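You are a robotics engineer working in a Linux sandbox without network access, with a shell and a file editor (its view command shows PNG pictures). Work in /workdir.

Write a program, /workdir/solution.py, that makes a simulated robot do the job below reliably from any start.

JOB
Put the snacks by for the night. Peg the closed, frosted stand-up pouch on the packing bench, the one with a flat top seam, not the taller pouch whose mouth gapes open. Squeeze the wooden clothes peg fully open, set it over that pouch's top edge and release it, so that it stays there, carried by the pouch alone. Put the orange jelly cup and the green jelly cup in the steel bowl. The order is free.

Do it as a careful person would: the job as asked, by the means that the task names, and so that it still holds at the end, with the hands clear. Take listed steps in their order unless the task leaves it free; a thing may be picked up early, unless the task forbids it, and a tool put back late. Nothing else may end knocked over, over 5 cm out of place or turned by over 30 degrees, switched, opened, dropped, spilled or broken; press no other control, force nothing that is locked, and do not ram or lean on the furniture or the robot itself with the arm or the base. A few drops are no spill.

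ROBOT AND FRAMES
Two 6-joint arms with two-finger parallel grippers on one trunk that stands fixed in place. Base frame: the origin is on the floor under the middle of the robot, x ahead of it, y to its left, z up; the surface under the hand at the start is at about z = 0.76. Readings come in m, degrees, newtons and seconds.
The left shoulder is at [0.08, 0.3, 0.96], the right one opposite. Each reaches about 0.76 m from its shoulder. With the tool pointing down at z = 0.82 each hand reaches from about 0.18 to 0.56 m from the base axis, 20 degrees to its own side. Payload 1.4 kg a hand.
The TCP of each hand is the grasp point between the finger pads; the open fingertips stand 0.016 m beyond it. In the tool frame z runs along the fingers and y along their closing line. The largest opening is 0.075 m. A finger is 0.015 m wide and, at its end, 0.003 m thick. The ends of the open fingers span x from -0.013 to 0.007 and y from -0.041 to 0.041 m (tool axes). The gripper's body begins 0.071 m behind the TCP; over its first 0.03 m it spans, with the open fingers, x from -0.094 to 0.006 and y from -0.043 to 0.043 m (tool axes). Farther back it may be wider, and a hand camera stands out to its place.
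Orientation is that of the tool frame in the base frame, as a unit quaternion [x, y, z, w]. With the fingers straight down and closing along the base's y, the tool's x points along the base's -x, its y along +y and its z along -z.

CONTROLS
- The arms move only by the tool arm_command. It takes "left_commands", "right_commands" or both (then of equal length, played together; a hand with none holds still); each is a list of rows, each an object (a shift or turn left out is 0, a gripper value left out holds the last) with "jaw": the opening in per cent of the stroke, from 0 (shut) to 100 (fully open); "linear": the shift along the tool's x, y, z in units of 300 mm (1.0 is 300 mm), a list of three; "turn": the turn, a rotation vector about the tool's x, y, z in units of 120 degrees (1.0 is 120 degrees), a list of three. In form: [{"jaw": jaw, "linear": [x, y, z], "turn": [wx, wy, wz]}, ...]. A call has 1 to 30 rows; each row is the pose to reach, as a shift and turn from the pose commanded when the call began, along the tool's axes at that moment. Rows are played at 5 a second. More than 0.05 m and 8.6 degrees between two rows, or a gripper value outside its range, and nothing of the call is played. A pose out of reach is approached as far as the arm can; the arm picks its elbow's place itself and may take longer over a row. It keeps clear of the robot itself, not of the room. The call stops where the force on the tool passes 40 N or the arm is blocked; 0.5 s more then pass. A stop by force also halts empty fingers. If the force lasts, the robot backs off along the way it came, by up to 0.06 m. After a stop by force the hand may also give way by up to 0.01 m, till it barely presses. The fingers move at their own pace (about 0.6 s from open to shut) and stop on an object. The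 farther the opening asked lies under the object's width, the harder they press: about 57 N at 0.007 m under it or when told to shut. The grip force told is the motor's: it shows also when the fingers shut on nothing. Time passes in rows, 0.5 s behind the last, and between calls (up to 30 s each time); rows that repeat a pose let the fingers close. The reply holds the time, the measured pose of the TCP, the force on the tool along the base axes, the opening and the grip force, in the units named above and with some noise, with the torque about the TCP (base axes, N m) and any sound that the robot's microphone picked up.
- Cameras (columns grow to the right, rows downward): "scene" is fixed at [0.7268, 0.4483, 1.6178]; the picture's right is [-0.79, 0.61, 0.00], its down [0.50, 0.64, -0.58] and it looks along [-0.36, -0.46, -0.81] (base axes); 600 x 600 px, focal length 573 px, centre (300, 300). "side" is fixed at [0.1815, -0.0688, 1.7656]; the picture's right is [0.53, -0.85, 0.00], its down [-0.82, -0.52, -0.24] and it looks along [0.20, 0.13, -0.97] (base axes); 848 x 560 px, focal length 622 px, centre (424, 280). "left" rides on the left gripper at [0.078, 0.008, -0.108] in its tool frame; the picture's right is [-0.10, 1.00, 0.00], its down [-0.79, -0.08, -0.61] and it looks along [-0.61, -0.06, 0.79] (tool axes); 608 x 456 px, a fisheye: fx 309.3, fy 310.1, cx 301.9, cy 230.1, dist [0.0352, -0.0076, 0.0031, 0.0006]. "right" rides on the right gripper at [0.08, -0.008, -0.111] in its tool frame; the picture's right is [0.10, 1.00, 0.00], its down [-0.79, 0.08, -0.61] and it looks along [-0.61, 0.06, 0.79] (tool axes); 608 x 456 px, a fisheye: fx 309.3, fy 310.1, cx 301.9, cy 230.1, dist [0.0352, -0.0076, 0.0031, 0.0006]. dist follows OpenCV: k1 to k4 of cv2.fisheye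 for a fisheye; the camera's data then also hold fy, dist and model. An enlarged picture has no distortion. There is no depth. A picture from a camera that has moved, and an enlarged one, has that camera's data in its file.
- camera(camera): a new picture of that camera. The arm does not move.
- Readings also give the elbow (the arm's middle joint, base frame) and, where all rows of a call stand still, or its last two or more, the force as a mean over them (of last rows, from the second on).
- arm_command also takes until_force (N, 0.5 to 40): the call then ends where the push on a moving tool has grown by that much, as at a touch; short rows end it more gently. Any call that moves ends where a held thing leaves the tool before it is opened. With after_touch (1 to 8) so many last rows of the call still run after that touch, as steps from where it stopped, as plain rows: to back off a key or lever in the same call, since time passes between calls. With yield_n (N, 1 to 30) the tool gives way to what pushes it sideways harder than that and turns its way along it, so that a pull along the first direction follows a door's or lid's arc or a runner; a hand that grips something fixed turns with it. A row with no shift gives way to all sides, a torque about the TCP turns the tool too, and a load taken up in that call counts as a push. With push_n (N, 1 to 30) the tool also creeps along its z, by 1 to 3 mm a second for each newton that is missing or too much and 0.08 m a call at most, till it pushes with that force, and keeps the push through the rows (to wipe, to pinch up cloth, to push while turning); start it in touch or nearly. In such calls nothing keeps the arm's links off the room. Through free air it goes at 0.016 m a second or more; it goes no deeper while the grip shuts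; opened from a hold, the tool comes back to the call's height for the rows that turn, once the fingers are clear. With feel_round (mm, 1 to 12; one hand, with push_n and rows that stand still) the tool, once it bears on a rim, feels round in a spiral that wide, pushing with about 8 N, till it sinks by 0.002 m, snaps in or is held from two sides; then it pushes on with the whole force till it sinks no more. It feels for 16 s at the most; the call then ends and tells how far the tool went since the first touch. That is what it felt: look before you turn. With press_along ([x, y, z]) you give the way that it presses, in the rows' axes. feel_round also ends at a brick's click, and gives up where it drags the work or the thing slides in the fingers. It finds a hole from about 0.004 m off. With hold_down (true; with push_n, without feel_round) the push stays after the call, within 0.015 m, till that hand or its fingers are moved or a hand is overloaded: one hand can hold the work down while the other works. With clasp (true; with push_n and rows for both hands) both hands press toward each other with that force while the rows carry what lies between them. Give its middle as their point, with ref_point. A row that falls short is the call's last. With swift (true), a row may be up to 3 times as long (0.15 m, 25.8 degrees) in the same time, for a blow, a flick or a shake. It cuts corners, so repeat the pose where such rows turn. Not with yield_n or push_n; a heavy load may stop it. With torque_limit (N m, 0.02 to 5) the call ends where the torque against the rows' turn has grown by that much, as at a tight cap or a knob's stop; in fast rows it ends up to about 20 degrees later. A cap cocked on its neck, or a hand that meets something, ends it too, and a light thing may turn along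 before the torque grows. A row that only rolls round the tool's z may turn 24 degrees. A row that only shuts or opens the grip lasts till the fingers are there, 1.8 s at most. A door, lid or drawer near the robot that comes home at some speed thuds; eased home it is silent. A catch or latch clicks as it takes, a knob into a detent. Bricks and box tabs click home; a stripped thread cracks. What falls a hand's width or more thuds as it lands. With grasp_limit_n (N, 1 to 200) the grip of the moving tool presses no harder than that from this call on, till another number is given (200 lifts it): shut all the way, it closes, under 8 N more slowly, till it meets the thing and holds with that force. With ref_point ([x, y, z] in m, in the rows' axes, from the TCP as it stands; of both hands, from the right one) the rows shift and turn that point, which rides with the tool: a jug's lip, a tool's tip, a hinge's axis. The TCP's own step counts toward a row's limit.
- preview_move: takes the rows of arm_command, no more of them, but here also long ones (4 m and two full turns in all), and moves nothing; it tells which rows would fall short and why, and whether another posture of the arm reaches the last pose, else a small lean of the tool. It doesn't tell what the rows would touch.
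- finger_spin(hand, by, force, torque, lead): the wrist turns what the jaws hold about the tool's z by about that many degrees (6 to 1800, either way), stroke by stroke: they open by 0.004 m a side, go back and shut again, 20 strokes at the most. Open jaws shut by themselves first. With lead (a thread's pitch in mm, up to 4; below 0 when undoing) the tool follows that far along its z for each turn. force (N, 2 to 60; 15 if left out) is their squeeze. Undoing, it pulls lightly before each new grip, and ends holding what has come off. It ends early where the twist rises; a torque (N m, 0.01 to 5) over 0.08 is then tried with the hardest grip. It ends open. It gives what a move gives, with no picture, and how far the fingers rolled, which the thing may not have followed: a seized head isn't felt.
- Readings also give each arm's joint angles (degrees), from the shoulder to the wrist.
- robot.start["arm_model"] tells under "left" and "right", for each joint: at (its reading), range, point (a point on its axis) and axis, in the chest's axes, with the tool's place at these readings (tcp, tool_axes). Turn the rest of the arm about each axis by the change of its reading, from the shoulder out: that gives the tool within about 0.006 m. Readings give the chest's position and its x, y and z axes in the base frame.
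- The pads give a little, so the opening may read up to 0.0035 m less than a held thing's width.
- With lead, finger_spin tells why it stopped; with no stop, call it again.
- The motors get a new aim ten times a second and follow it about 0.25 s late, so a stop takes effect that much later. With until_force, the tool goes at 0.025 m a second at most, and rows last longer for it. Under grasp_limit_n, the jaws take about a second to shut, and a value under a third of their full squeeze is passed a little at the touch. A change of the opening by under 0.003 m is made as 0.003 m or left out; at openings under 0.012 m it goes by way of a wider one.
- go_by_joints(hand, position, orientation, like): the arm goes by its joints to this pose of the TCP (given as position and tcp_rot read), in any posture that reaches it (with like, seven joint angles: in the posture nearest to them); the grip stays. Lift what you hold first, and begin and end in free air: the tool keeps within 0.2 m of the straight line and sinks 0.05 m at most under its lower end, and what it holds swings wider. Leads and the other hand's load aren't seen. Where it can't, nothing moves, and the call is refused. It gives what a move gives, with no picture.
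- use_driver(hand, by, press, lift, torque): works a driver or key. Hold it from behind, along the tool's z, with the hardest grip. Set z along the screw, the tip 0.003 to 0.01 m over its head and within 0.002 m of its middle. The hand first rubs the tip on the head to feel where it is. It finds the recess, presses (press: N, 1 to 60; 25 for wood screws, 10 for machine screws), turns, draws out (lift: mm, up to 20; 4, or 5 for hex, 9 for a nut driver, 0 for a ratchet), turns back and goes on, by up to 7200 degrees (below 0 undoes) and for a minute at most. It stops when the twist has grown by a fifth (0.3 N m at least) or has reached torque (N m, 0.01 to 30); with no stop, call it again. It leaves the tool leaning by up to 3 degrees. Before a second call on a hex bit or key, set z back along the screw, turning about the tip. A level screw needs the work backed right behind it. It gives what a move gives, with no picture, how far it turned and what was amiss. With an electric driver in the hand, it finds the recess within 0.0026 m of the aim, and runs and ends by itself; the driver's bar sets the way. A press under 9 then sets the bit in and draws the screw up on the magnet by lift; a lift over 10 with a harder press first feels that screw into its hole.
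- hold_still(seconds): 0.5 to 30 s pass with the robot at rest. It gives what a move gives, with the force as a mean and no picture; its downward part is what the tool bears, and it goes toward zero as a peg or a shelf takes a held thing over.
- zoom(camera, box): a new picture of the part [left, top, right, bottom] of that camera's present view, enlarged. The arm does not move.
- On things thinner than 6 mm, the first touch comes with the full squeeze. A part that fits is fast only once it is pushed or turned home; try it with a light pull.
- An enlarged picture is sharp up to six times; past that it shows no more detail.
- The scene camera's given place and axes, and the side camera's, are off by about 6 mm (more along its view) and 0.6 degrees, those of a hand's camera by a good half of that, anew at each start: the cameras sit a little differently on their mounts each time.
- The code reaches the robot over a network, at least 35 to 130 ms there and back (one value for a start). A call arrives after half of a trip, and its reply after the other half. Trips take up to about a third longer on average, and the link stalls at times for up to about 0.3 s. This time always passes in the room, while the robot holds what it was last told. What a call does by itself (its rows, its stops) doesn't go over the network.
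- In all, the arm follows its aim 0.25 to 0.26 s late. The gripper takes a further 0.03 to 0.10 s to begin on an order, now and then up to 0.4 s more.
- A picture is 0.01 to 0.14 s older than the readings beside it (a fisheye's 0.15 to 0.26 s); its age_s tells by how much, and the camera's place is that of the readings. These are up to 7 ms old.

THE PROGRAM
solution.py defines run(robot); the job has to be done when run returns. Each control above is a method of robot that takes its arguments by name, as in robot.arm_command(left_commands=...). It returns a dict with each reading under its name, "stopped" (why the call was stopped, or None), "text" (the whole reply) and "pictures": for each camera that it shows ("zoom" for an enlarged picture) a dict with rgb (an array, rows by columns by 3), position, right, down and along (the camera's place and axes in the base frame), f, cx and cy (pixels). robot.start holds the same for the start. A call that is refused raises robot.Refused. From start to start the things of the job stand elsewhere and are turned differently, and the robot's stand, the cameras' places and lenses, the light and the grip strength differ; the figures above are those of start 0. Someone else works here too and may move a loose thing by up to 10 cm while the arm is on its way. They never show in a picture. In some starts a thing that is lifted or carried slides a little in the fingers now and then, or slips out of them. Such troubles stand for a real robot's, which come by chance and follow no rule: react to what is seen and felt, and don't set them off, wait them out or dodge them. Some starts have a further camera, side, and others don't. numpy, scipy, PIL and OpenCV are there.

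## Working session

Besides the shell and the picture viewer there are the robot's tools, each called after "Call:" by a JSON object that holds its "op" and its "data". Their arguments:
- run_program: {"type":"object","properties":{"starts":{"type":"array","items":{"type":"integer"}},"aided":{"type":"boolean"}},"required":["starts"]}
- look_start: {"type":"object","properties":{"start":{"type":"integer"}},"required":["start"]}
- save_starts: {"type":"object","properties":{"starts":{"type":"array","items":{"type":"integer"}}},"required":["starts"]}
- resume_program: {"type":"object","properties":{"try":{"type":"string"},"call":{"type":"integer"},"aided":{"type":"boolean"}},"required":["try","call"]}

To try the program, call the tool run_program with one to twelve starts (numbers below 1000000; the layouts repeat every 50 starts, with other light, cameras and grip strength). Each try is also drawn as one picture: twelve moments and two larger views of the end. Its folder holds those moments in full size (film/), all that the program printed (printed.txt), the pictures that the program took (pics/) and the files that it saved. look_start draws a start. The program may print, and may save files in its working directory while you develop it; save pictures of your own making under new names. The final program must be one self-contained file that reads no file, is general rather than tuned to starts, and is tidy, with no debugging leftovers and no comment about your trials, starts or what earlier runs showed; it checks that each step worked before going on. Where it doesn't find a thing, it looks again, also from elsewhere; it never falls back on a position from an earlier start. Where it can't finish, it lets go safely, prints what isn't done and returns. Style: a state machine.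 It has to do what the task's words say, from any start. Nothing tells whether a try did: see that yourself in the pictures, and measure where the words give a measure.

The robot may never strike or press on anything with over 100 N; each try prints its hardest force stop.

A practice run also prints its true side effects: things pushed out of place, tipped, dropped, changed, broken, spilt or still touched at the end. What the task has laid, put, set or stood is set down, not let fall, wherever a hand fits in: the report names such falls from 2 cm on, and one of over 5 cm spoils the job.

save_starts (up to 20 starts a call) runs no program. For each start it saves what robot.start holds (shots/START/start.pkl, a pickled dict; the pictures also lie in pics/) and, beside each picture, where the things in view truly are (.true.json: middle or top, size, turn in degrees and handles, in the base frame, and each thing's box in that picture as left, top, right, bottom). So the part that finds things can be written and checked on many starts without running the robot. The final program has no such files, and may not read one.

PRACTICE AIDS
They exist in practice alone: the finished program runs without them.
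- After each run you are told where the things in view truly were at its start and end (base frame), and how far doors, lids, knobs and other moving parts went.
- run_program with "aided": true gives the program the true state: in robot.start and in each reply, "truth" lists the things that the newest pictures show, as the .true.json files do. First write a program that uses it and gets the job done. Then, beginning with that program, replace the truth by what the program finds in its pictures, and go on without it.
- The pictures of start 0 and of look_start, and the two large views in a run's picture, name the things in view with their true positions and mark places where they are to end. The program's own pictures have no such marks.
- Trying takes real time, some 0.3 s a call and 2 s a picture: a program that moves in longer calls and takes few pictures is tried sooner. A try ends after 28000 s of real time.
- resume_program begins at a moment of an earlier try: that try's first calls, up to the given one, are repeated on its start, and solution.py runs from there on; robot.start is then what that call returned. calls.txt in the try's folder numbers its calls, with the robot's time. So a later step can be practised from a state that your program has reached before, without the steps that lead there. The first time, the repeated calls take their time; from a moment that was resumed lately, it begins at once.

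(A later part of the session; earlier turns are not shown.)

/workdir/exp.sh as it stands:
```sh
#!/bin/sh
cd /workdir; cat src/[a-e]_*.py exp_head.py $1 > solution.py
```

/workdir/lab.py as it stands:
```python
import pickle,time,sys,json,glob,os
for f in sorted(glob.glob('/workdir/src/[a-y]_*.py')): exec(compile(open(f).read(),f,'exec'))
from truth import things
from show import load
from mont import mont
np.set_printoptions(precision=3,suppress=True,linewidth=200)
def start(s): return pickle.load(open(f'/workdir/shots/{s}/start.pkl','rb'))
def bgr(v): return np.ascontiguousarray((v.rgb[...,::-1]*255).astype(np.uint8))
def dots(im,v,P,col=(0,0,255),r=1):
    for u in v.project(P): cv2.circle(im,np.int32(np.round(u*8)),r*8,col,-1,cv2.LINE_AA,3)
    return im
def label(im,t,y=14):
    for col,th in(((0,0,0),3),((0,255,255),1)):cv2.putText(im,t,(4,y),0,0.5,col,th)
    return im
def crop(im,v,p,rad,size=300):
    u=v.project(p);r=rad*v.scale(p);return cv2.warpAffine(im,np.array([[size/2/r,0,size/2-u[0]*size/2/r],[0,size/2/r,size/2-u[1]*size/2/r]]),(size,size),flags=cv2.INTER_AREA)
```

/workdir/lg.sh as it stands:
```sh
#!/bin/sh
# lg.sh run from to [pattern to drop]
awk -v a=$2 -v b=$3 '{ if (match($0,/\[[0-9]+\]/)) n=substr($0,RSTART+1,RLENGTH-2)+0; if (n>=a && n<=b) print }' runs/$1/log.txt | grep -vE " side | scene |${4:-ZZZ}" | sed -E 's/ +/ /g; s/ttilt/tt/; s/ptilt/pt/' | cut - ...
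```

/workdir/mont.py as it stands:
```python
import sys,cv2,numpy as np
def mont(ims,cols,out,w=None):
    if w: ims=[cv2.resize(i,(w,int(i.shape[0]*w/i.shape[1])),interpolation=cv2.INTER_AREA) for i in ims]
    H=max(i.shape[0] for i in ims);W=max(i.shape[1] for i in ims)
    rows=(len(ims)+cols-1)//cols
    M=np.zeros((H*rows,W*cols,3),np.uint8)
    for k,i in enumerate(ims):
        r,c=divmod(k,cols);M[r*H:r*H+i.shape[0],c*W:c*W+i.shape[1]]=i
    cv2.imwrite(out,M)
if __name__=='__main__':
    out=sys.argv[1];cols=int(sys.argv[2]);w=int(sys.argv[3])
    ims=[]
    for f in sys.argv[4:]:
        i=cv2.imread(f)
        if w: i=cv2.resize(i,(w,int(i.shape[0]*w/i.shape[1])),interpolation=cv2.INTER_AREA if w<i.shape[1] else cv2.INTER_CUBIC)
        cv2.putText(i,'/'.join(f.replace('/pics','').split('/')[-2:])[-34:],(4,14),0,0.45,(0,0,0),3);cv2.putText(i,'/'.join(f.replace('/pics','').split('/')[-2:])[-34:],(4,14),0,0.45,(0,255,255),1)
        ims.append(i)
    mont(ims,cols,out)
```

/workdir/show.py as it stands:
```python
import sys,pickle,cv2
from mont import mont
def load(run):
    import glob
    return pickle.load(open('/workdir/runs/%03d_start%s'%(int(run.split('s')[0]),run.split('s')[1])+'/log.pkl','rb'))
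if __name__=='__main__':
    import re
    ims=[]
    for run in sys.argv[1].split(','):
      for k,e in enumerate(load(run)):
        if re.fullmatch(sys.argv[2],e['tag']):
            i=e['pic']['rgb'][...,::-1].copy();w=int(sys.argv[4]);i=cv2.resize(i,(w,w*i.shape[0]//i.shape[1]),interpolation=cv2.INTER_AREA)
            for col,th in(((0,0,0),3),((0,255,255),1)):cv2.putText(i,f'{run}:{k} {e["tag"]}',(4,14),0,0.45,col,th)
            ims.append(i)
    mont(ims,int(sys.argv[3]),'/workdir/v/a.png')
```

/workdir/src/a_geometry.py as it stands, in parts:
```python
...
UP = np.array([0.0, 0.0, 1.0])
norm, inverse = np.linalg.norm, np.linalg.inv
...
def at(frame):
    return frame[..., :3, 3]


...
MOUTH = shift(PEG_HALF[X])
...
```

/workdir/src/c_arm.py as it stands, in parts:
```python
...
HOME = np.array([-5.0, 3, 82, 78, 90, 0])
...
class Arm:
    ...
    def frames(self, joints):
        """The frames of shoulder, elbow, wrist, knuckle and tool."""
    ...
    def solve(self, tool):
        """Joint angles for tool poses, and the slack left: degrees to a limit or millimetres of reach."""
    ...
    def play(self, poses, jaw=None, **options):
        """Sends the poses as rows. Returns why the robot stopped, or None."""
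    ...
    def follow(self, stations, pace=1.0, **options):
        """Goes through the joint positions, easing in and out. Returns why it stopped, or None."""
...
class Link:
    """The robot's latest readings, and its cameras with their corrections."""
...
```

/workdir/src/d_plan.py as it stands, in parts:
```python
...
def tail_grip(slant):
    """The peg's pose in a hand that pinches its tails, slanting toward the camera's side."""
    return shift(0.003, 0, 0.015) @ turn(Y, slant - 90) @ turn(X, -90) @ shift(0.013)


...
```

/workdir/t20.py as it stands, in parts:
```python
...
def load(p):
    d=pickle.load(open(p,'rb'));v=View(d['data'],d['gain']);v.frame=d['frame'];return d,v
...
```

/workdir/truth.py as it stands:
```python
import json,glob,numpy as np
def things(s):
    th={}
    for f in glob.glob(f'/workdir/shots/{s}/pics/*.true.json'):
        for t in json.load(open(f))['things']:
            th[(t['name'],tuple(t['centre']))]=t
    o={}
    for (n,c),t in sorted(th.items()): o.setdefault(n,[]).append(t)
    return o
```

```bash
cd /workdir && cat runs/057*/log.txt
```

```text
at [ 457.1  112.1 1001.7]
0.02 8 0 1 sd [0.56, 0.43, 1.45] first [ 0.1 -0.5  0.1] 
   z [ 1.6  1.7  0.1 -2.1  1.  -0.4 -1.8 -1.6  2.1 -0.4]
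0.02 3 0 1 sd [0.37, 0.65, 1.35] first [-0.  -0.4  2.4] 
   z [-2.  -0.4 -2.4 -0.3  1.2 -0.6  1.6  1.6  1.2 -0. ]
0.012 10 0 1 sd [0.28, 0.44, 0.66] first [ 0.  -0.2  0.4] 
   z [-0.1  0.4 -0.   0.3 -0.3 -1.2 -0.9  0.2  1.1  0.6]
0.02 8 1 1 sd [0.56, 0.42, 1.08] first [ 0.7  0.3 -0.6] 
   z [-0.9  0.5  1.4  0.8 -1.3 -2.1  0.6  0.9  0.8 -0.5]
0.02 8 0 0 sd [0.25, 0.64, 1.48] first [ 0.1 -0.4 -0.4] 
   z [-0.5  0.9 -0.9 -1.5  0.2  1.4  0.6 -2.6  2.9 -0.6]
at [ 554.8  115.4 1011.9]
0.02 8 0 1 sd [0.45, 0.47, 1.82] first [-0.4  0.1 -1.7] 
   z [ 1.8 -3.1  3.3 -0.9  0.4 -0.4 -0.2 -1.5  1.9 -1.2]
0.02 3 0 1 sd [0.34, 0.51, 1.74] first [ 0.2 -0.2 -1.7] 
   z [ 0.4  1.8  0.8 -0.4 -2.1  0.3 -3.9  1.1 -0.4  2.2]
0.012 10 0 1 sd [0.34, 0.32, 1.59] first [ 0.2 -0.1 -4.8] 
   z [-0.4 -1.  -2.   1.9  0.6  3.   1.2 -2.4 -0.3 -0.5]
0.02 8 1 1 sd [0.43, 0.44, 1.84] first [0.4 0.7 0.6] 
   z [-0.6  2.6 -3.3 -1.1 -0.4 -0.9  2.1  0.8 -1.7  2.4]
0.02 8 0 0 sd [0.24, 0.71, 1.57] first [ 0.1 -1.4  1.4] 
   z [-1.8  1.1  0.2  1.4  3.5 -1.3 -2.  -0.8 -0.1 -0.1]
```

```bash
cd /workdir && cat > e18.py <<'EOF'
def run(robot):
    link = Link(robot); arm = link.arms['right']
    f = open('log.txt', 'w', buffering=1)
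    M = tail_grip(40) @ MOUTH; tip = lambda: at(arm.tool @ M)
    F = [0, 2, 3]
    def basis():
        aim = arm.solve(arm.command)[0]
        spots = at(arm.frames(aim + np.r_[np.zeros((1, 6)), 0.1 * np.eye(6)[F]])[-1] @ M)
        return aim, np.eye(6)[F].T @ inverse((spots[1:] - spots[0]).T / 0.1)
    def stroke(change, h, n, **kw):
        aim, turns = basis()
        goal, up, sw = aim + turns @ change, turns @ UP, 0.8 * np.eye(6)[0]
        path = np.r_[np.linspace(aim, aim + h * up, n + 1)[1:], np.linspace(aim + h * up, goal + h * up + sw, 4)[1:], np.linspace(goal + h * up + sw, goal + h * up, 4)[1:], np.linspace(goal + h * up, goal, n + 1)[1:]]
        arm.play(arm.frames(path)[-1], **kw)
    def step(d, **kw):
        aim, turns = basis()
        arm.play([arm.frames(aim - d * turns @ UP)[-1]], **kw)
    rng = np.random.default_rng(0)
    arm.follow([HOME])
    for q in ([27.8, 14, 75, 55, 102.6, 22.7], [15.8, 32, 50, 58, 70, -25.8]):
        arm.follow([np.array(q)]); print('at', tip() * 1000, file=f)
        rad = (tip() - [0.06, -0.3, 0]) * [1, 1, 0]; rad /= norm(rad); A = np.array([rad, np.cross(UP, rad), UP])
        for d, n, kw in ((0.001, 9, {}), (0.001, 9, dict(until_force=30)), (0.0015, 6, dict(until_force=30))):
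            total, out, ends = np.zeros(3), [], []
            print(d, kw, file=f)
            for k in range(6):
                want = rng.uniform(-0.002, 0.002, 3)
                stroke(want - total, 0.014, 8, **kw); total = want
                out.append(A @ (tip() - total) * 1000); P = [tip()]; j2 = [link.readings['right_joint angles'][1]]
                for j in range(n):
                    step(d, **kw); total = total - d * UP; P.append(tip()); j2.append(link.readings['right_joint angles'][1])
                P = (np.array(P) - P[0]) @ A.T * 1000
                print('  dz', -np.diff(P[:, 2]), 'rad', P[:, 0].min().round(1), P[:, 0].max().round(1), 'tan', P[:, 1].min().round(1), P[:, 1].max().round(1), 'j2', j2[0], j2[-1], file=f)
            print('  stroke sd', np.std(out, 0).round(2).tolist(), file=f)
EOF
./exp.sh e18.py
```

```text
(no output)
```

Call:
{"op": "run_program", "data": {"starts": [0], "aided": true}}

```text
start 0: the program ran to its end; ended at 418 s after 327 calls; force stops 0; side effects: none; picture: runs/058_start0/film.png
truly, at the start (base frame, m): clothes peg jaw middle [0.34, 0.041, 0.769], turned to -0.0 degrees (shut 0.0, open 12.0); clothes peg middle [0.34, 0.036, 0.763], turned 86.0 degrees; green wafer roll pouch middle [0.479, 0.111, 0.84], turned -2.0 degrees; jelly cup middle [0.464, 0.33, 0.771], turned -63.0 degrees; steel mixing bowl middle [0.628, -0.046, 0.805], turned 6.0 degrees; jelly cup middle [0.389, -0.115, 0.771], turned -42.0 degrees; sealer timer dial middle [0.561, -0.365, 0.791], turned to 0.0 degrees (shut 0.0, open 240.0); memo pad middle [0.579, 0.33, 0.764], turned -110.0 degrees; clear wrapper middle [0.621, 0.361, 0.76], its own corners [[0.588, 0.399, 0.76], [0.58, 0.33, 0.76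], [0.655, 0.322, 0.76], [0.662, 0.391, 0.76]], 100% lying open; sealer arm middle [0.713, -0.37, 0.902], turned to -0.0 degrees (shut 0.0, open 20.0); heat sealer middle [0.73, -0.37, 0.809], turned -90.0 degrees; tea carton flap middle [0.727, 0.212, 0.768], turned to 52.0 degrees (shut 0.0, open 88.0); foil tea packet middle [0.795, 0.217, 0.77], turned 94.0 degrees; tea carton middle [0.793, 0.217, 0.772], turned 94.0 degrees
truly, at the end (base frame, m): clothes peg jaw middle [0.34, 0.041, 0.769], turned to -0.0 degrees (shut 0.0, open 12.0); clothes peg middle [0.34, 0.036, 0.763], turned 86.0 degrees; green wafer roll pouch middle [0.479, 0.111, 0.84], turned -2.0 degrees; jelly cup middle [0.464, 0.33, 0.771], turned -63.0 degrees; steel mixing bowl middle [0.628, -0.046, 0.805], turned 6.0 degrees; jelly cup middle [0.389, -0.115, 0.771], turned -42.0 degrees; memo pad middle [0.579, 0.33, 0.764], turned -110.0 degrees; clear wrapper middle [0.621, 0.361, 0.76], its own corners [[0.588, 0.399, 0.76], [0.58, 0.33, 0.76], [0.655, 0.322, 0.76], [0.662, 0.391, 0.76]], 100% lying open; sealer arm middle [0.713, -0.37, 0.902], turned to -0.0 degrees (shut 0.0, open 20.0); tea carton flap middle [0.727, 0.212, 0.768], turned to 52.0 degrees (shut 0.0, open 88.0); sealer timer dial middle [0.561, -0.365, 0.791], turned to 0.0 degrees (shut 0.0, open 240.0); heat sealer middle [0.73, -0.37, 0.809], turned -90.0 degrees; foil tea packet middle [0.795, 0.217, 0.77], turned 94.0 degrees; tea carton middle [0.793, 0.217, 0.772], turned 94.0 degrees
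truly, parts that move: clothes peg jaw turns from 0 (shut) to 12 (open) degrees: -0 at the start, -0 to -0 on the way, -0 at the end; sealer timer dial turns from 0 (shut) to 240 (open) degrees: 0 at the start, 0 to 0 on the way, 0 at the end; sealer arm turns from 0 (shut) to 20 (open) degrees: -0 at the start, -0 to -0 on the way, -0 at the end; tea carton flap turns from 0 (shut) to 88 (open) degrees: 52 at the start, 52 to 52 on the way, 52 at the end
```

```bash
cd /workdir && cat runs/058*/log.txt
```

```text
at [ 456.5 -112.7 1001.3]
0.001 {}
  dz [ 1.7  1.7  0.8  1.9  0.7 -0.1  0.3  1.2  2.1] rad -1.1 0.0 tan -0.0 0.5 j2 13.8 13.8
  dz [-0.1  2.5 -0.   0.6  1.1  1.8 -0.1 -0.   2.2] rad 0.0 1.6 tan -0.4 0.2 j2 13.8 13.8
  dz [-0.  -0.  -0.   0.4  0.4  1.3  1.3  1.   1.4] rad -0.3 0.9 tan -0.2 0.5 j2 13.8 13.8
  dz [ 1.1  1.2 -0.   0.7  1.2  1.3  0.1  2.4  1.3] rad -0.4 0.2 tan -0.3 0.4 j2 13.8 13.8
  dz [ 1.7  1.6 -0.   0.9  1.1  1.5  1.5  0.4  0.2] rad -0.4 0.1 tan -0.6 0.0 j2 13.8 13.8
  dz [ 0.5  1.   2.  -0.   2.9  0.2  1.3  0.3  1.3] rad -0.2 0.9 tan -0.3 0.2 j2 13.8 13.8
  stroke sd [0.88, 0.8, 1.4]
0.001 {'until_force': 30}
  dz [0.3 1.8 0.2 1.1 1.8 1.  0.6 1.1 0.5] rad -0.3 0.2 tan -0.9 0.1 j2 13.8 13.8
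  dz [ 0.4  1.8 -0.   2.4  0.1 -0.   0.9  1.4  2. ] rad -0.2 0.4 tan -0.3 0.3 j2 13.8 13.8
  dz [ 0.8  1.7  0.6  1.   1.2  2.6 -0.2  1.1  0.3] rad -1.1 0.2 tan -0.1 0.6 j2 13.9 13.9
  dz [ 1.1  1.9 -0.1  1.5  1.5  1.3  1.4  1.6 -0. ] rad -1.0 0.0 tan -0.2 1.0 j2 13.9 13.8
  dz [ 1.3  1.8  1.5  1.9  1.   0.8 -0.  -0.   2.3] rad -0.4 0.2 tan -0.9 0.0 j2 13.8 13.8
  dz [ 0.1  1.2  1.6  1.1  1.4  1.3 -0.   0.8 -0. ] rad 0.0 1.0 tan -0.2 0.7 j2 13.8 13.8
  stroke sd [0.85, 0.54, 0.81]
0.0015 {'until_force': 30}
  dz [3.4 0.5 0.  1.1 0.9 2.9] rad -0.5 0.1 tan -1.1 0.0 j2 13.8 13.8
  dz [1.5 0.4 2.2 0.5 3.6 0.7] rad -0.8 0.4 tan 0.0 0.4 j2 13.7 13.7
  dz [0.4 3.  1.7 3.8 1.5 1.4] rad -0.5 0.4 tan -1.8 0.0 j2 13.6 13.6
  dz [1.9 1.8 1.3 0.3 3.  1.1] rad -0.3 0.5 tan -0.3 0.0 j2 13.6 13.6
  dz [0.8 1.5 1.6 1.3 1.7 2.7] rad -0.7 0.1 tan -0.2 0.0 j2 13.5 13.5
  dz [0.6 2.7 1.3 2.9 1.  1.3] rad -0.6 0.4 tan -0.9 0.0 j2 13.5 13.5
  stroke sd [0.69, 0.6, 0.66]
at [ 549.4 -112.4 1011.7]
0.001 {}
  dz [ 0.2 -0.1  0.   4.4  0.1  0.7  0.1 -0.1  2.1] rad -0.1 0.8 tan -0.5 0.1 j2 30.5 30.4
  dz [-0.2  1.5 -0.3  2.5  0.1 -0.   1.3 -0.   2.4] rad -0.0 1.1 tan -0.3 0.2 j2 30.8 30.6
  dz [-0.1  2.   0.6  2.2  0.9 -0.2  1.2  2.8 -0.2] rad 0.0 1.4 tan -0.6 0.1 j2 30.9 30.8
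  dz [ 0.3  0.1  1.3  0.3  3.8  0.2 -0.1 -0.   2.7] rad -0.3 0.2 tan -0.8 0.0 j2 31.0 30.9
  dz [ 0.7  0.6 -0.4  0.9  0.3 -0.   3.5 -0.5  0.6] rad -0.1 0.9 tan -0.1 0.8 j2 31.1 31.1
  dz [ 1.8  0.   0.9  2.4  0.2 -0.1  0.1  0.5  0.6] rad -0.4 0.1 tan -0.2 0.3 j2 31.3 31.3
  stroke sd [0.59, 0.48, 0.7]
0.001 {'until_force': 30}
  dz [ 0.1 -0.1 -0.  -0.  -0.2  1.   1.2  3.9 -0.2] rad -0.8 1.1 tan -0.8 0.1 j2 31.4 31.5
  dz [ 0.1 -0.   1.1  2.1  1.7  1.5 -0.2  0.1 -0.1] rad -0.5 0.1 tan -0.4 0.3 j2 31.5 31.5
  dz [ 2.7 -0.3  0.1 -0.1  2.7 -0.3  1.2  1.9 -0.3] rad -0.4 0.2 tan -0.1 0.7 j2 31.6 31.6
  dz [ 5.2  0.3  1.3 -0.  -0.1 -0.   1.3  3.3 -0.2] rad -1.1 0.1 tan -1.0 0.5 j2 32.0 32.0
  dz [ 0.1  1.4  3.7  0.7  0.4 -0.2 -0.2  0.2  3.3] rad -1.1 0.2 tan -0.3 0.8 j2 32.2 32.0
  dz [ 0.1  3.8  1.2  0.1 -0.3 -0.2 -0.1  1.9  1.3] rad -1.1 0.3 tan -0.4 0.7 j2 32.3 32.2
  stroke sd [0.6, 0.34, 1.87]
0.0015 {'until_force': 30}
  dz [2.1 0.1 0.4 2.9 0.4 0.3] rad -0.3 0.2 tan -0.2 0.6 j2 32.2 32.1
  dz [ 2.2 -0.   0.2 -0.1  0.9  1.6] rad 0.0 0.5 tan -0.3 0.3 j2 32.1 32.1
  dz [ 2.   1.7 -0.   1.9 -0.1  0.9] rad -0.1 0.4 tan -0.8 0.5 j2 32.2 32.2
  dz [ 0.4  1.5  3.6 -0.1  2.3  0.3] rad -0.8 0.0 tan -0.4 0.0 j2 32.2 32.1
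  dz [1.2 1.9 0.5 1.9 0.7 2.3] rad -0.3 0.3 tan -0.7 0.0 j2 32.2 32.1
  dz [ 1.3 -0.1 -0.2  0.8  2.4  2. ] rad -0.1 0.5 tan -0.7 0.1 j2 32.2 32.2
  stroke sd [0.72, 0.29, 1.4]
```

```bash
cd /workdir && grep -nE "^\[|^[a-z_]+:" runs/053_start2/log.txt | cut -c1-90 | sed -n 12,50p; grep -n "HAND_OVER" runs/053_start2/log.txt | head -1
```

```text
101:[83] t=103.4 INSPECT ['orange', 'peg'] left
109:[90] t=108.6 TAKE ['orange', 'peg'] right
122:[100] t=123.3 PUT_IN_BOWL ['orange', 'peg'] right
136:[114] t=151.2 CHOOSE ['orange', 'peg'] right
140:[117] t=151.2 CHOOSE ['peg'] right
144:[120] t=151.2 INSPECT ['peg'] right
156:[127] t=158.4 TAKE ['peg'] right
175:[141] t=179.6 HAND_OVER ['peg'] right
207:hand_over: the hands do not come together
208:[176] t=229.8 RECOVER ['peg'] right
210:[180] t=245.7 CHOOSE ['peg'] right
213:[182] t=245.7 HAND_OVER ['peg'] right
237:hand_over: the hands do not come together
238:[208] t=283.1 RECOVER ['peg'] right
240:[212] t=298.9 CHOOSE ['peg'] right
243:[214] t=298.9 HAND_OVER ['peg'] right
271:hand_over: the hands do not come together
272:[244] t=339.9 RECOVER ['peg'] right
280:[254] t=372.9 CHOOSE ['peg'] right
284:[257] t=372.9 INSPECT ['peg'] right
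296:[264] t=378.2 TAKE ['peg'] right
316:[279] t=401.0 HAND_OVER ['peg'] right
342:[306] t=441.9 CHOOSE ['peg'] left
345:[308] t=441.9 HOVER ['peg'] left
360:[317] t=452.6 FEEL_EDGE ['peg'] left
429:[350] t=481.7 STRADDLE ['peg'] left
550:[408] t=532.0 LET_GO ['peg'] left
556:[413] t=539.6 CHECK_PEG ['peg'] left
559:check_peg: the peg has not stayed on the pouch
560:[417] t=549.5 RECOVER ['peg'] left
561:[417] t=549.5 CHOOSE ['peg'] left
568:[424] t=549.5 SEARCH ['peg'] left
611:choose: the peg is not to be found
612:[476] t=610.7 RECOVER ['peg'] left
613:[476] t=610.7 CHOOSE ['peg'] left
621:[484] t=610.7 SEARCH ['peg'] left
664:choose: the peg is not to be found
665:[536] t=672.5 RECOVER ['peg'] left
666:[536] t=672.5 CHOOSE ['peg'] left
175:[141] t=179.6 HAND_OVER ['peg'] right
```

```bash
cd /workdir && ./lg.sh 053_start2 141 176 "vantage|fork" 175; ./lg.sh 053_start2 296 306 "vantage|fork" 175;  ./lg.sh 053_start2 408 417 "vantage|fork" 175; ls runs/053_start2/*left_peg* | tail -2
```

```text
 [141] line right left [-5.5 -8.5 -7.3 1.5 -1. 0.1] F=[-0.9, -1.3, -2.4] w=0.0091
[141] t=179.6 HAND_OVER ['peg'] right
 [145] grip left (0.026,) -> 0.0265 F=0.1
 [147] #85 left peg q=0.94 at [ 383.5 -208.1 848.6] err [ 1.5 -16.1 3.6] yaw 1.6 tt 47 intool [15.5 -6.8 94. ] up [-36.7 12.4 -42.2]
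 [148] line left left [-0.9 -3.6 1.1 0.6 0.1 -0. ] F=[-2.8, 3.9, 0.6] w=0.0265
 [149] line left left [-2. -0.9 -0.9 -0. -0.2 0.2] F=[-3.2, 4.1, 0.0] w=0.0265
 [150] line left left [ 1.5 2.2 0.6 -0.3 0. -0.3] F=[-0.6, 1.6, -1.3] w=0.0265
 [151] line left left [-1. 1.3 0. 0.1 -0.1 0.1] F=[2.0, -1.6, 0.0] w=0.0265
 [152] line left left [ 1.6 0.6 -0.3 -0.4 0.2 -0.1] F=[2.2, -3.2, 0.4] w=0.0265
 [153] #86 left peg q=0.96 at [ 384.1 -204.7 850.2] err [ 2.1 -12.7 6.2] yaw 2.8 tt 47 intool [ 9.6 2.1 57.7] up [-36.9 12. -42.2]
 [154] line left left [-1.9 -2.8 -0.2 0.4 -0.4 -0.1] F=[-3.0, 4.1, 0.7] w=0.0265
 [155] line left left [-0.4 1.6 -0.7 -0.4 -0.1 0.1] F=[-3.3, 3.6, 0.8] w=0.0265
 [156] line left left [ 0.9 2.7 -0. -0.2 0.2 -0. ] F=[0.8, -0.5, 0.1] w=0.0265
 [157] line left left [ 0.8 -1.3 0.3 0.4 0. -0.4] F=[1.1, -1.4, -0.6] w=0.0265
 [158] line left left [-0.8 0.1 -0.6 -0. -0. 0.2] F=[1.8, -2.3, -0.7] w=0.0265
 [159] #87 left peg q=0.96 at [ 381. -205.5 850.7] err [ -1. -13.5 6.7] yaw 2.3 tt 47 intool [11.8 -0.6 37. ] up [-36.8 11.8 -42.3]
 [160] line left left [-1.5 -4.8 1. 0.4 -0.2 0.3] F=[-4.4, 5.9, 0.9] w=0.0265
 [161] line left left [ 1.1 2. -0.5 -0.2 0.2 -0.3] F=[-3.7, 4.9, 1.5] w=0.0265
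 [162] line left left [-0.3 2.6 -0.1 -0. -0. 0.1] F=[1.7, -1.3, -0.4] w=0.0265
 [163] line left left [ 1.9 1.1 -0.1 -0.2 0.1 -0.3] F=[1.1, -1.4, -0.3] w=0.0265
 [164] line left left [-1.4 -0.8 -0.6 0. -0.1 0.3] F=[2.3, -1.3, -0.6] w=0.0265
 [165] #88 left peg q=0.97 at [ 381.4 -205. 850.9] err [ -0.6 -12. 6.9] yaw 1.6 tt 47 intool [ 7.5 -0.6 25.3] up [-36.7 11.8 -42.4]
 [166] line left left [-1.7 -4.4 -0.1 0.6 -0.2 -0. ] F=[0.9, -0.4, 0.4] w=0.0265
 [167] line left left [ 1. 0.8 0.3 -0.1 0.1 -0.1] F=[-3.2, 2.8, 0.6] w=0.0265
 [168] #89 left peg q=0.95 at [ 382.4 -203.1 850.7] err [ 1.4 -10.1 6.7] yaw 2.1 tt 47 intool [ 9.1 2.2 25.7] up [-36.8 11.6 -42.4]
 [169] line left left [-1.4 -1.3 -1.3 -0.1 -0.3 0.3] F=[2.5, -3.2, -1.5] w=0.0265
 [170] line left left [ 0.7 -1. -0.6 0.3 0.2 -0.1] F=[0.5, -0.1, -2.0] w=0.0265
 [171] #90 left peg q=0.96 at [ 383.8 -203.8 851. ] err [ 2.8 -10.8 7. ] yaw 1.5 tt 47 intool [ 9.1 -2. 26.4] up [-36.6 11.3 -42.6]
 [172] line left left [-0.7 1.9 0.7 -0.5 0.2 0.2] F=[-3.5, 1.3, 0.1] w=0.0265
 [173] line left left [-0.9 1.2 1. -0. -0. -0.3] F=[-4.7, 3.0, 0.0] w=0.0265
 [174] line left left [ 2.2 4.2 0.2 -0.6 0.2 -0. ] F=[-0.2, -0.3, 1.5] w=0.0265
 [175] line left left [-1.5 -0.7 -0.2 0.2 -0. -0.1] F=[1.5, -2.3, 0.0] w=0.0265
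 [176] line left left [ 0.1 -1.7 0.2 0.3 0. 0. ] F=[-0.1, -0.9, -0.8] w=0.0265
hand_over: the hands do not come together
[176] t=229.8 RECOVER ['peg'] right
 [296] line left left [-1.2 0.1 -1.1 -0.1 0.1 -0.2] F=[3.6, -4.1, -1.5] w=0.0265
 [297] line left left [-1.5 -2.3 -0.8 0.3 -0.1 -0. ] F=[2.5, -3.4, -1.4] w=0.0265
 [298] line left left [-1.1 -2.8 -0.5 0.4 -0.1 0.2] F=[-0.3, -1.4, -2.3] w=0.0265
 [299] line left left [ 1. 1. 0. -0.2 -0.1 -0.2] F=[-1.1, 0.6, -2.9] w=0.0265
 [300] #129 left peg q=0.92 at [ 382.5 -202.2 854.6] err [-0.5 -9.2 8.6] yaw 4.0 tt 45 intool [ 9.1 1.1 26.8] up [-36.8 8.6 -43. ]
 SOUND ['heard: thud']
 [301] grip left (0,) -> 0.0081 F=55.3
 [302] grip right (0.03,) -> 0.0302 F=0.0
 [303] grip left (0, 28) -> 0.0083 F=29.5
 [304] line right left [-2.2 0.7 0. -0.4 -0.4 0.2] F=[0.4, -0.3, -1.4] w=0.0302
 [305] #130 left peg q=0.98 at [ 386. -206.4 853.1] err [ 2. -12.4 6.1] yaw 6.4 tt 51 intool [ 7.8 0.4 32. ] up [-38.2 7.7 -42. ]
[306] t=441.9 CHOOSE ['peg'] left
 [408] #234 left pouch q=0.88 at [474.6 143.1 869.1] err [ 2.6 -3.9 4.6] yaw -0.5 tt 0 intool [ 46.9 0.9 126.5] up [-1.1 0.7 57.3]
 [408] #235 left peg q=0.81 at [459.9 136.3 953.9] err [ 5.9 -4.7 -3.1] yaw -36.3 tt 97 intool [16.2 0.2 45.7] up [-57.3 -0.7 0.9]
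 [408] see_mouth [14. 2.8 -4.2] tip -1.2 lean -0.5 skew 0.0 w=0.0048 | pivot est [14.3 3.6 -4.2] true [19.1 2.6 -3. ] jaw 12.0 pt 0
 [408] lower [ 1.5 -4.4] -> -4.2 False
[408] t=532.0 LET_GO ['peg'] left
 [409] grip left (0, 14) -> 0.0049 F=17.0
 [410] grip left (0, 6) -> 0.0055 F=8.1
 [411] grip left (0.02,) -> 0.0204 F=0.1
 [412] grip left (0.045,) -> 0.0454 F=0.1
 [413] line left left [-1.7 -0.5 -2.1 0. -0.6 -0.3] F=[0.8, 0.4, -1.8] w=0.0454
[413] t=539.6 CHECK_PEG ['peg'] left
 [415] #236 left peg q=0.52 at [463.1 131.6 952.4] err [ 8.1 -6.4 -4.6] yaw -6.8 tt 99 intool [13.5 -6.3 75.6] up [-56.9 -0.9 6.8]
 [416] line left left [ 0.6 0.1 1.1 -0.4 0.3 -0.1] F=[-3.3, 4.3, -4.1] w=0.0454
check_peg: the peg has not stayed on the pouch
[417] t=549.5 RECOVER ['peg'] left
[417] t=549.5 CHOOSE ['peg'] left
runs/053_start2/fit332_left_peg_0.19.jpg
runs/053_start2/fit370_left_peg_0.18.jpg
```

```bash
cd /workdir && for r in 053_start2 053_start14 053_start0 053_start5; do echo $r; awk '/HAND_OVER/{p=0} /HOVER/{p=1} /CHECK_PEG|LET_GO/{p=0} p' runs/$r/log.txt | grep -E "(left|right) peg q" | sed -E 's/.*q=([0-9.]+).*intool \[ *([-0-9.]+) +([-0-9.]+) +([-0-9.]+) *\].*/\2,\4/' | head -60 | tr '\n' ' '; echo; grep -oE "w=0.00[0-9]+" runs/$r/log.txt | sed 's/w=0.00//' | head -90 | tr '\n' ' '; echo; done; ls runs/053_start2/fit23[456]*
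```

```text
053_start2
8.3,32.5 8.5,32.6 15.3,44.5 15.4,44.6 15.5,44.8 15.3,44.5 15.2,44.2 15.4,44.7 15.4,44.6 15.4,44.6 15.4,44.5 15.3,44.4 15.5,44.8 15.4,44.7 15.4,44.5 15.3,44.5 15.5,44.7 15.4,44.6 15.6,45. 15.7,45.2 15.4,44.7 15.9,45.3 15.8,45.3 15.7,45. 15.7,45. 15.9,45.2 16.,45.4 15.9,45.3 15.8,45.1 15.8,45.3 15.9,45.4 15.9,45.4 16.2,45.7 15.8,45.1 15.9,45.3 16.1,45.5 16.4,46. 15.9,45.3 16.,45.4 16.2,45.7 16.1,45.5 15.8,45.2 16.1,45.6 16.1,45.6 16.1,45.5 15.9,45.2 15.7,45. 16.,45.4 16.,45.3 16.,45.4 16.,45.4 16.2,45.6 16.2,45.7 
91 9 9 9 92 83 48 48 48 48 48 48 48 48 48 48 48 48 48 48 48 48 48 48 48 48 48 48 48 48 48 48 48 48 48 48 48 48 48 48 48 48 48 48 48 48 48 48 48 48 48 48 48 48 48 48 48 
053_start14
13.4,23.7 13.5,23.7 13.7,23.8 13.7,23.7 13.7,23.7 13.6,23.4 13.6,23.5 13.5,23.4 13.6,23.5 13.6,23.5 13.5,23.4 13.3,23.3 13.3,23.3 13.8,23.6 13.8,23.7 13.7,23.6 13.7,23.6 13.7,23.6 13.8,23.6 13.8,23.6 13.6,23.4 13.8,23.6 13.7,23.5 14.,23.8 13.7,23.5 13.7,23.5 13.8,23.7 14.,23.8 13.9,23.8 14.,23.8 14.1,23.9 13.7,23.6 13.9,23.8 14.,23.7 13.7,23.5 13.8,23.6 13.7,23.5 
29 94 86 86 86 86 86 86 86 86 86 86 86 86 86 86 86 86 86 86 86 86 86 86 86 86 86 86 86 86 86 86 86 86 86 86 86 86 86 
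053_start0
8.8,29.4 9.1,29.8 9.4,30.2 9.9,30.7 9.4,30.1 9.7,30.3 9.7,30.3 9.8,30.5 9.2,29.7 9.4,29.9 9.3,29.8 9.6,30.1 9.4,29.9 9.4,29.9 9.6,30.2 9.5,30. 9.5,30.1 9.6,30.1 9.4,29.9 9.3,29.8 9.2,29.7 9.7,30.3 9.6,30.1 9.5,30. 9.8,30.4 9.6,30.1 9.6,30.1 9.6,30.1 9.5,30. 9.4,29.9 9.3,29.8 9.6,30.2 9.6,30.2 9.5,30. 9.4,29.9 9.6,30.1 9.7,30.4 9.8,30.3 9.5,29.9 9.7,30.3 9.7,30.2 9.9,30.6 10.,30.6 10.3,31. 10.2,31. 9.6,30.1 9.7,30.3 9.9,30.5 10.1,30.8 10.,30.6 9.6,30.2 9.8,30.3 9.5,30. 9.8,30.4 10.4,31.4 -9.9,190.1 14.6,65.1 14.6,65.2 19.9,58.1 19.8,58.3 
92 8 77 77 77 77 77 77 77 77 77 77 77 77 77 77 77 77 77 77 77 77 77 77 77 77 77 77 77 77 77 77 77 77 77 77 77 77 77 77 77 77 77 77 77 77 77 77 77 77 77 77 77 77 77 77 77 75 75 8 77 
053_start5
7.8,27.6 7.6,27. 7.9,27. 7.9,26.8 8.,26.7 8.1,26.6 8.,26.4 7.9,26.3 7.9,26.4 8.1,26.6 8.,26.5 7.7,26.3 7.7,26.3 7.8,26.5 7.9,26.5 7.9,26.5 7.9,26.3 7.8,26.5 8.1,26.7 8.,26.7 8.1,26.7 8.,26.6 8.1,26.8 8.1,26.7 8.2,26.9 7.9,26.6 8.1,26.7 8.,26.7 7.8,26.4 8.,26.6 7.8,26.5 8.,26.7 8.1,26.8 8.4,27.1 8.1,26.8 7.9,26.5 8.,26.7 -75.3,229.1 -12.4,61. -24.5,78.5 -5.5,50.2 -2.,39. -9.,41.7 -24.9,64.7 -20.5,31.9 -15.5,29.7 -11.2,20.4 -14.1,25.2 -88.4,215.9 -20.2,63.4 -7.4,39.7 -8.4,72.7 -8.3,72.4 -16.4,55.9 -11.4,51.6 -16.8,34.3 -13.,32.3 -13.8,22.4 -29.4,39.9 
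9 9 9 9 94 9 9 9 9 9 9 9 9 9 9 9 9 9 9 9 9 9 9 9 9 9 9 9 9 9 9 9 9 9 9 9 9 9 9 86 86 86 
runs/053_start2/fit234.pkl
runs/053_start2/fit234_left_pouch_0.88.jpg
runs/053_start2/fit235.pkl
runs/053_start2/fit235_left_peg_0.81.jpg
runs/053_start2/fit236.pkl
runs/053_start2/fit236_left_peg_0.52.jpg
```

```bash
cd /workdir && python3 mont.py v/m.jpg 3 520 runs/053_start2/fit235_*.jpg runs/053_start2/fit236_*.jpg $(ls runs/053_start14/*left_peg*.jpg | tail -1)
```

```text
(no output)
```

View /workdir/v/m.jpg

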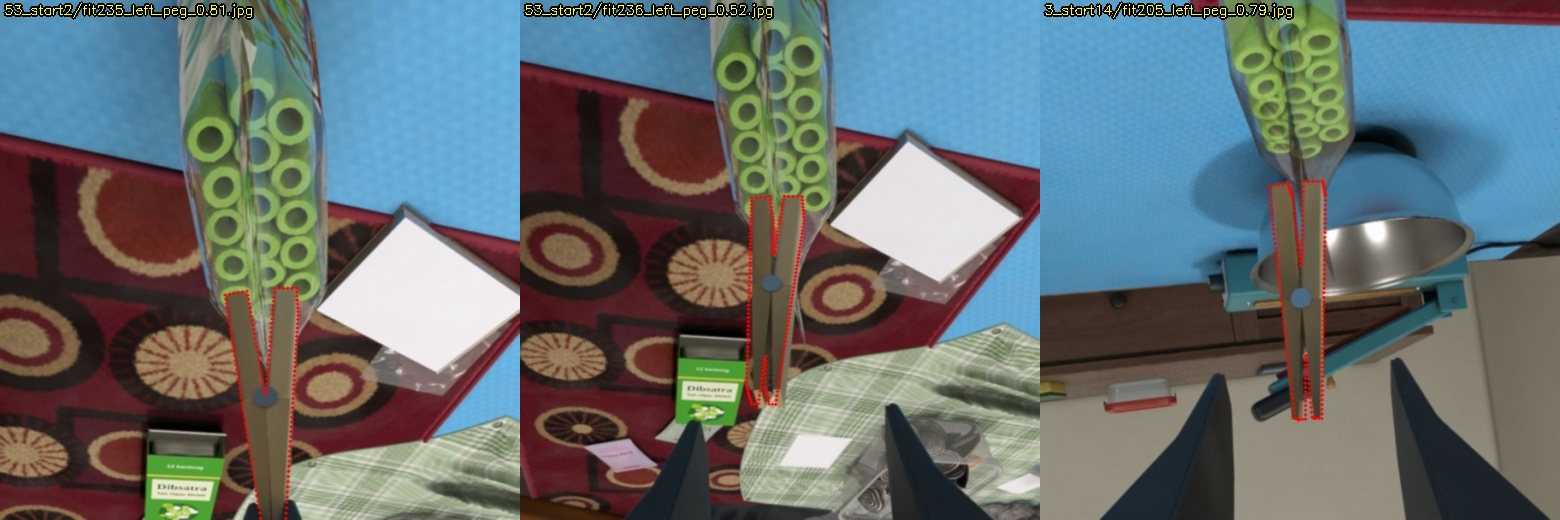

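```bash
cd /workdir && cat t20.py; ./lg.sh 053_start0 114 127 "vantage" 175; cat > t26.py <<'EOF'
from lab import *
import re
rows=[]
for f in sorted(glob.glob('runs/0[45]*/fit*.pkl')):
    j=glob.glob(f[:-4]+'_*peg*.jpg')
    if not j: continue
    d=pickle.load(open(f,'rb'))
    if d['tool'] is None or not d['truth']: continue
    t=d['truth'][0]
    if t['centre'][2]>0.775: continue
    dist=norm(at(d['frame'])-t['centre'])
    rows.append((f,d['f'],t['tilt'],round(dist,2),round(d['out'][1],2)))
import collections
print(len(rows)); print(collections.Counter((r[0].split('/')[1],r[2]) for r in rows))
print([r for r in rows if r[3]>0.23])
pickle.dump(rows,open('lying.pkl','wb'))
EOF
python3 t26.py
```

```text
from lab import *
import pickle,sys
def load(p):
    d=pickle.load(open(p,'rb'));v=View(d['data'],d['gain']);v.frame=d['frame'];return d,v
if __name__=='__main__':
  ims=[]
  for p in sys.argv[1:]:
    d,v=load(p);g=d['a'][0]
    w,h=wood_masks(v,v.scale(at(g)))
    im=(v.rgb[...,::-1]*255).astype(np.uint8).copy()
    c=cv2.findContours(np.uint8(w),cv2.RETR_LIST,cv2.CHAIN_APPROX_NONE)[0];cv2.drawContours(im,c,-1,(0,255,0),1)
    for u in v.project(carry(g,outline(v,peg_slats(),g,.002))):cv2.circle(im,np.int32(u),1,(0,0,255),-1)
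    ims.append(cv2.resize(im,(600,600)))
    for s in (-.12,-.06,0,.06,.12):
        o,q=fit_peg(v,pose(s*(at(g)-at(v.frame)))@g,*d['a'][1:]);print(s,round(q,2),at(o)*1000)
  cv2.imwrite('v/m.png',np.hstack(ims))
[114] t=143.5 INSPECT ['peg'] right
 [114] choose_taker left 30
 [122] #73 right peg q=0.75 at [ 689.9 -412.2 801.8] err [ 349.9 -448.2 35.8] yaw 86.9 tt 0 intool [-376.6 -439.1 214.8] up [ 5.9 8. 56.4]
 fork 0.001
 fork -0.001
 fork -0.005
 fork 0.005
[123] t=151.8 TAKE ['peg'] right
take: no hand can get at the peg
[123] t=151.8 RECOVER ['peg'] right
[124] t=160.0 CHOOSE ['peg'] right
[127] t=160.0 INSPECT ['peg'] right
 [127] choose_taker left 30
217
Counter({('049_start4', 0): 36, ('053_start0', 90): 33, ('053_start2', 0): 22, ('053_start5', 90): 22, ('052_start2', 0): 20, ('053_start5', 0): 20, ('049_start2', 0): 18, ('053_start0', 0): 12, ('053_start14', 0): 11, ('052_start0', 0): 9, ('049_start14', 0): 7, ('049_start6', 0): 7})
[('runs/049_start14/fit009.pkl', 'fit_peg', 0, np.float64(0.27), np.float64(0.91)), ('runs/049_start2/fit009.pkl', 'fit_peg', 0, np.float64(0.27), np.float64(0.64)), ('runs/049_start2/fit024.pkl', 'fit_peg', 0, np.float64(0.26), np.float64(0.72)), ('runs/049_start4/fit009.pkl', 'fit_peg', 0, np.float64(0.26), np.float64(0.95)), ('runs/049_start4/fit024.pkl', 'fit_peg', 0, np.float64(0.28), np.float64(0.95)), ('runs/049_start4/fit039.pkl', 'fit_peg', 0, np.float64(0.28), np.float64(0.95)), ('runs/049_start4/fit054.pkl', 'fit_peg', 0, np.float64(0.28), np.float64(0.97)), ('runs/049_start6/fit028.pkl', 'fit_peg', 0, np.float64(0.26), np.float64(0.78)), ('runs/052_start0/fit110.pkl', 'fit_peg', 0, np.float64(0.27), np.float64(0.75)), ('runs/052_start2/fit054.pkl', 'fit_peg', 0, np.float64(0.26), np.float64(0.76)), ('runs/052_start2/fit067.pkl',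 'fit_peg', 0, np.float64(0.26), np.float64(0.74)), ('runs/052_start2/fit080.pkl', 'fit_peg', 0, np.float64(0.26), np.float64(0.76)), ('runs/052_start2/fit093.pkl', 'fit_peg', 0, np.float64(0.26), np.float64(0.76)), ('runs/052_start2/fit106.pkl', 'fit_peg', 0, np.float64(0.26), np.float64(0.76)), ('runs/052_start2/fit107.pkl', 'fit_peg', 0, np.float64(0.25), 0.0), ('runs/052_start2/fit119.pkl', 'fit_peg', 0, np.float64(0.26), np.float64(0.76)), ('runs/052_start2/fit120.pkl', 'fit_peg', 0, np.float64(0.25), 0.0), ('runs/052_start2/fit131.pkl', 'fit_peg', 0, np.float64(0.26), np.float64(0.77)), ('runs/052_start2/fit132.pkl', 'fit_peg', 0, np.float64(0.25), 0.0), ('runs/052_start2/fit143.pkl', 'fit_peg', 0, np.float64(0.26), np.float64(0.78)), ('runs/052_start2/fit144.pkl', 'fit_peg', 0, np.float64(0.25), 0.0), ('runs/053_start0/fit073.pkl', 'fit_lying_peg', 0, np.float64(0.32), np.float64(0.75)), ('runs/053_start0/fit083.pkl', 'fit_lying_peg', 0, np.float64(0.32), np.float64(1.0)), ('runs/053_start0/fit217.pkl', 'fit_lying_peg', 90, np.float64(0.33), np.float64(0.82)), ('runs/053_start0/fit251.pkl', 'fit_lying_peg', 90, np.float64(0.32), np.float64(0.74)), ('runs/053_start0/fit268.pkl', 'fit_lying_peg', 90, np.float64(0.31), np.float64(0.66)), ('runs/053_start14/fit115.pkl', 'fit_lying_peg', 0, np.float64(0.26), np.float64(0.92)), ('runs/053_start2/fit074.pkl', 'fit_lying_peg', 0, np.float64(0.26), np.float64(1.0)), ('runs/053_start2/fit113.pkl', 'fit_lying_peg', 0, np.float64(0.32), np.float64(0.81)), ('runs/053_start5/fit065.pkl', 'fit_lying_peg', 0, np.float64(0.32), np.float64(1.0)), ('runs/053_start5/fit082.pkl', 'fit_lying_peg', 0, np.float64(0.26), np.float64(0.79)), ('runs/053_start5/fit180.pkl', 'fit_lying_peg', 90, np.float64(0.34), np.float64(0.71)), ('runs/053_start5/fit197.pkl',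 'fit_lying_peg', 90, np.float64(0.36), np.float64(0.65)), ('runs/053_start5/fit200.pkl', 'fit_lying_peg', 90, np.float64(0.24), np.float64(0.99)), ('runs/053_start5/fit201.pkl', 'fit_lying_peg', 90, np.float64(0.24), np.float64(0.97))]
```

```bash
cd /workdir && sed -n 128,146p runs/053_start0/log.txt | cut -c1-150; grep -E "(side|scene) peg" runs/053_start*/log.txt | awk '{print $1, $4, $6}' | sed 's/runs.053_//; s/.log.txt://' | sort | uniq -c | sort -k2,2 -k4,4 | awk '{printf "%s %s %s x%s; ", $2,$3,$4,$1}' | cut -c1-2500; python3 mont.py v/m.jpg 3 450 runs/053_start0/fit07[0-3]_*.jpg runs/053_start0/fit251_*.jpg runs/053_start0/fit268_*.jpg
```

```text
[108] t=143.5 CHOOSE ['orange', 'peg'] right
  [109] #62 side bowl q=0.97 at [631.  -51.2 852.8] err [ 3.  -5.2  2.8] yaw -6.4 ttilt 0
  [110] #63 side pouch q=1.00 at [482.1 104.6 864. ] err [ 3.1 -6.4 -0.5] yaw 0.2 ttilt 0
  [111] #64 side peg q=1.00 at [344.3  28.2 766.3] err [ 4.3 -7.8  0.3] yaw 0.8 ttilt 0
[111] t=143.5 CHOOSE ['peg'] right
  [112] #65 side bowl q=0.97 at [631.  -51.2 852.7] err [ 3.  -5.2  2.7] yaw -6.4 ttilt 0
  [113] #66 side pouch q=1.00 at [482.1 104.7 864.1] err [ 3.1 -6.3 -0.4] yaw 0.2 ttilt 0
  [114] #67 side peg q=1.00 at [344.3  28.2 766.3] err [ 4.3 -7.8  0.3] yaw 0.8 ttilt 0
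[114] t=143.5 INSPECT ['peg'] right
  [114] choose_taker left 30
  [114] vantage left -2.17
  [114] vantage right -2.30
  [116] #68 side bowl q=0.97 at [630.7 -51.4 853.2] err [ 2.7 -5.4  3.2] yaw -6.5 ttilt 0
  [117] #69 side pouch q=1.00 at [482.2 104.7 863.8] err [ 3.2 -6.3 -0.7] yaw 0.2 ttilt 0
  [118] #70 side peg q=0.48 at [ 832.  -386.1  765.9] err [ 492.  -422.1   -0.1] yaw 103.0 ttilt 0
  [119] #71 side peg q=0.20 at [ 674.8 -392.1  765.2] err [ 334.8 -428.1   -0.8] yaw 81.9 ttilt 0
  [120] #72 side peg q=0.81 at [ 773.4 -386.3  766.9] err [ 433.4 -422.3    0.9] yaw 94.4 ttilt 0
  [122] #73 right peg q=0.75 at [ 689.9 -412.2  801.8] err [ 349.9 -448.2   35.8] yaw 86.9 ttilt 0 intool [-376.6 -439.1  214.8] up [ 5.9  8.  56.4]
  fork 0.001
start0 side q=0.20 x2; start0 side q=0.48 x2; start0 side q=0.49 x1; start0 side q=0.81 x1; start0 side q=0.90 x4; start0 side q=0.91 x2; start0 scene q=0.97 x1; start0 side q=1.00 x10; start14 side q=0.99 x2; start14 side q=1.00 x19; start2 side q=0.04 x1; start2 side q=0.10 x3; start2 side q=0.11 x1; start2 side q=0.12 x1; start2 side q=0.14 x4; start2 side q=0.15 x3; start2 side q=0.16 x1; start2 side q=0.17 x1; start2 side q=0.18 x1; start2 side q=0.19 x1; start2 scene q=0.21 x1; start2 side q=0.21 x1; start2 scene q=0.22 x1; start2 side q=0.22 x1; start2 scene q=0.23 x2; start2 scene q=0.25 x6; start2 scene q=0.26 x1; start2 side q=0.26 x2; start2 side q=0.27 x3; start2 scene q=0.27 x7; start2 scene q=0.28 x3; start2 scene q=0.30 x1; start2 side q=0.30 x1; start2 scene q=0.31 x1; start2 scene q=0.33 x1; start2 side q=0.34 x1; start2 side q=0.35 x1; start2 scene q=0.35 x3; start2 scene q=0.36 x6; start2 scene q=0.37 x5; start2 scene q=0.38 x7; start2 scene q=0.39 x2; start2 scene q=0.40 x1; start2 side q=0.40 x1; start2 scene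 q=0.44 x1; start2 scene q=0.46 x1; start2 scene q=0.47 x4; start2 scene q=0.48 x5; start2 scene q=0.49 x1; start2 side q=0.49 x1; start2 scene q=0.55 x4; start2 scene q=0.56 x7; start2 scene q=0.58 x1; start2 side q=0.94 x1; start2 side q=1.00 x11; start5 side q=0.78 x10; start5 side q=0.98 x2; start5 side q=1.00 x8; 
```

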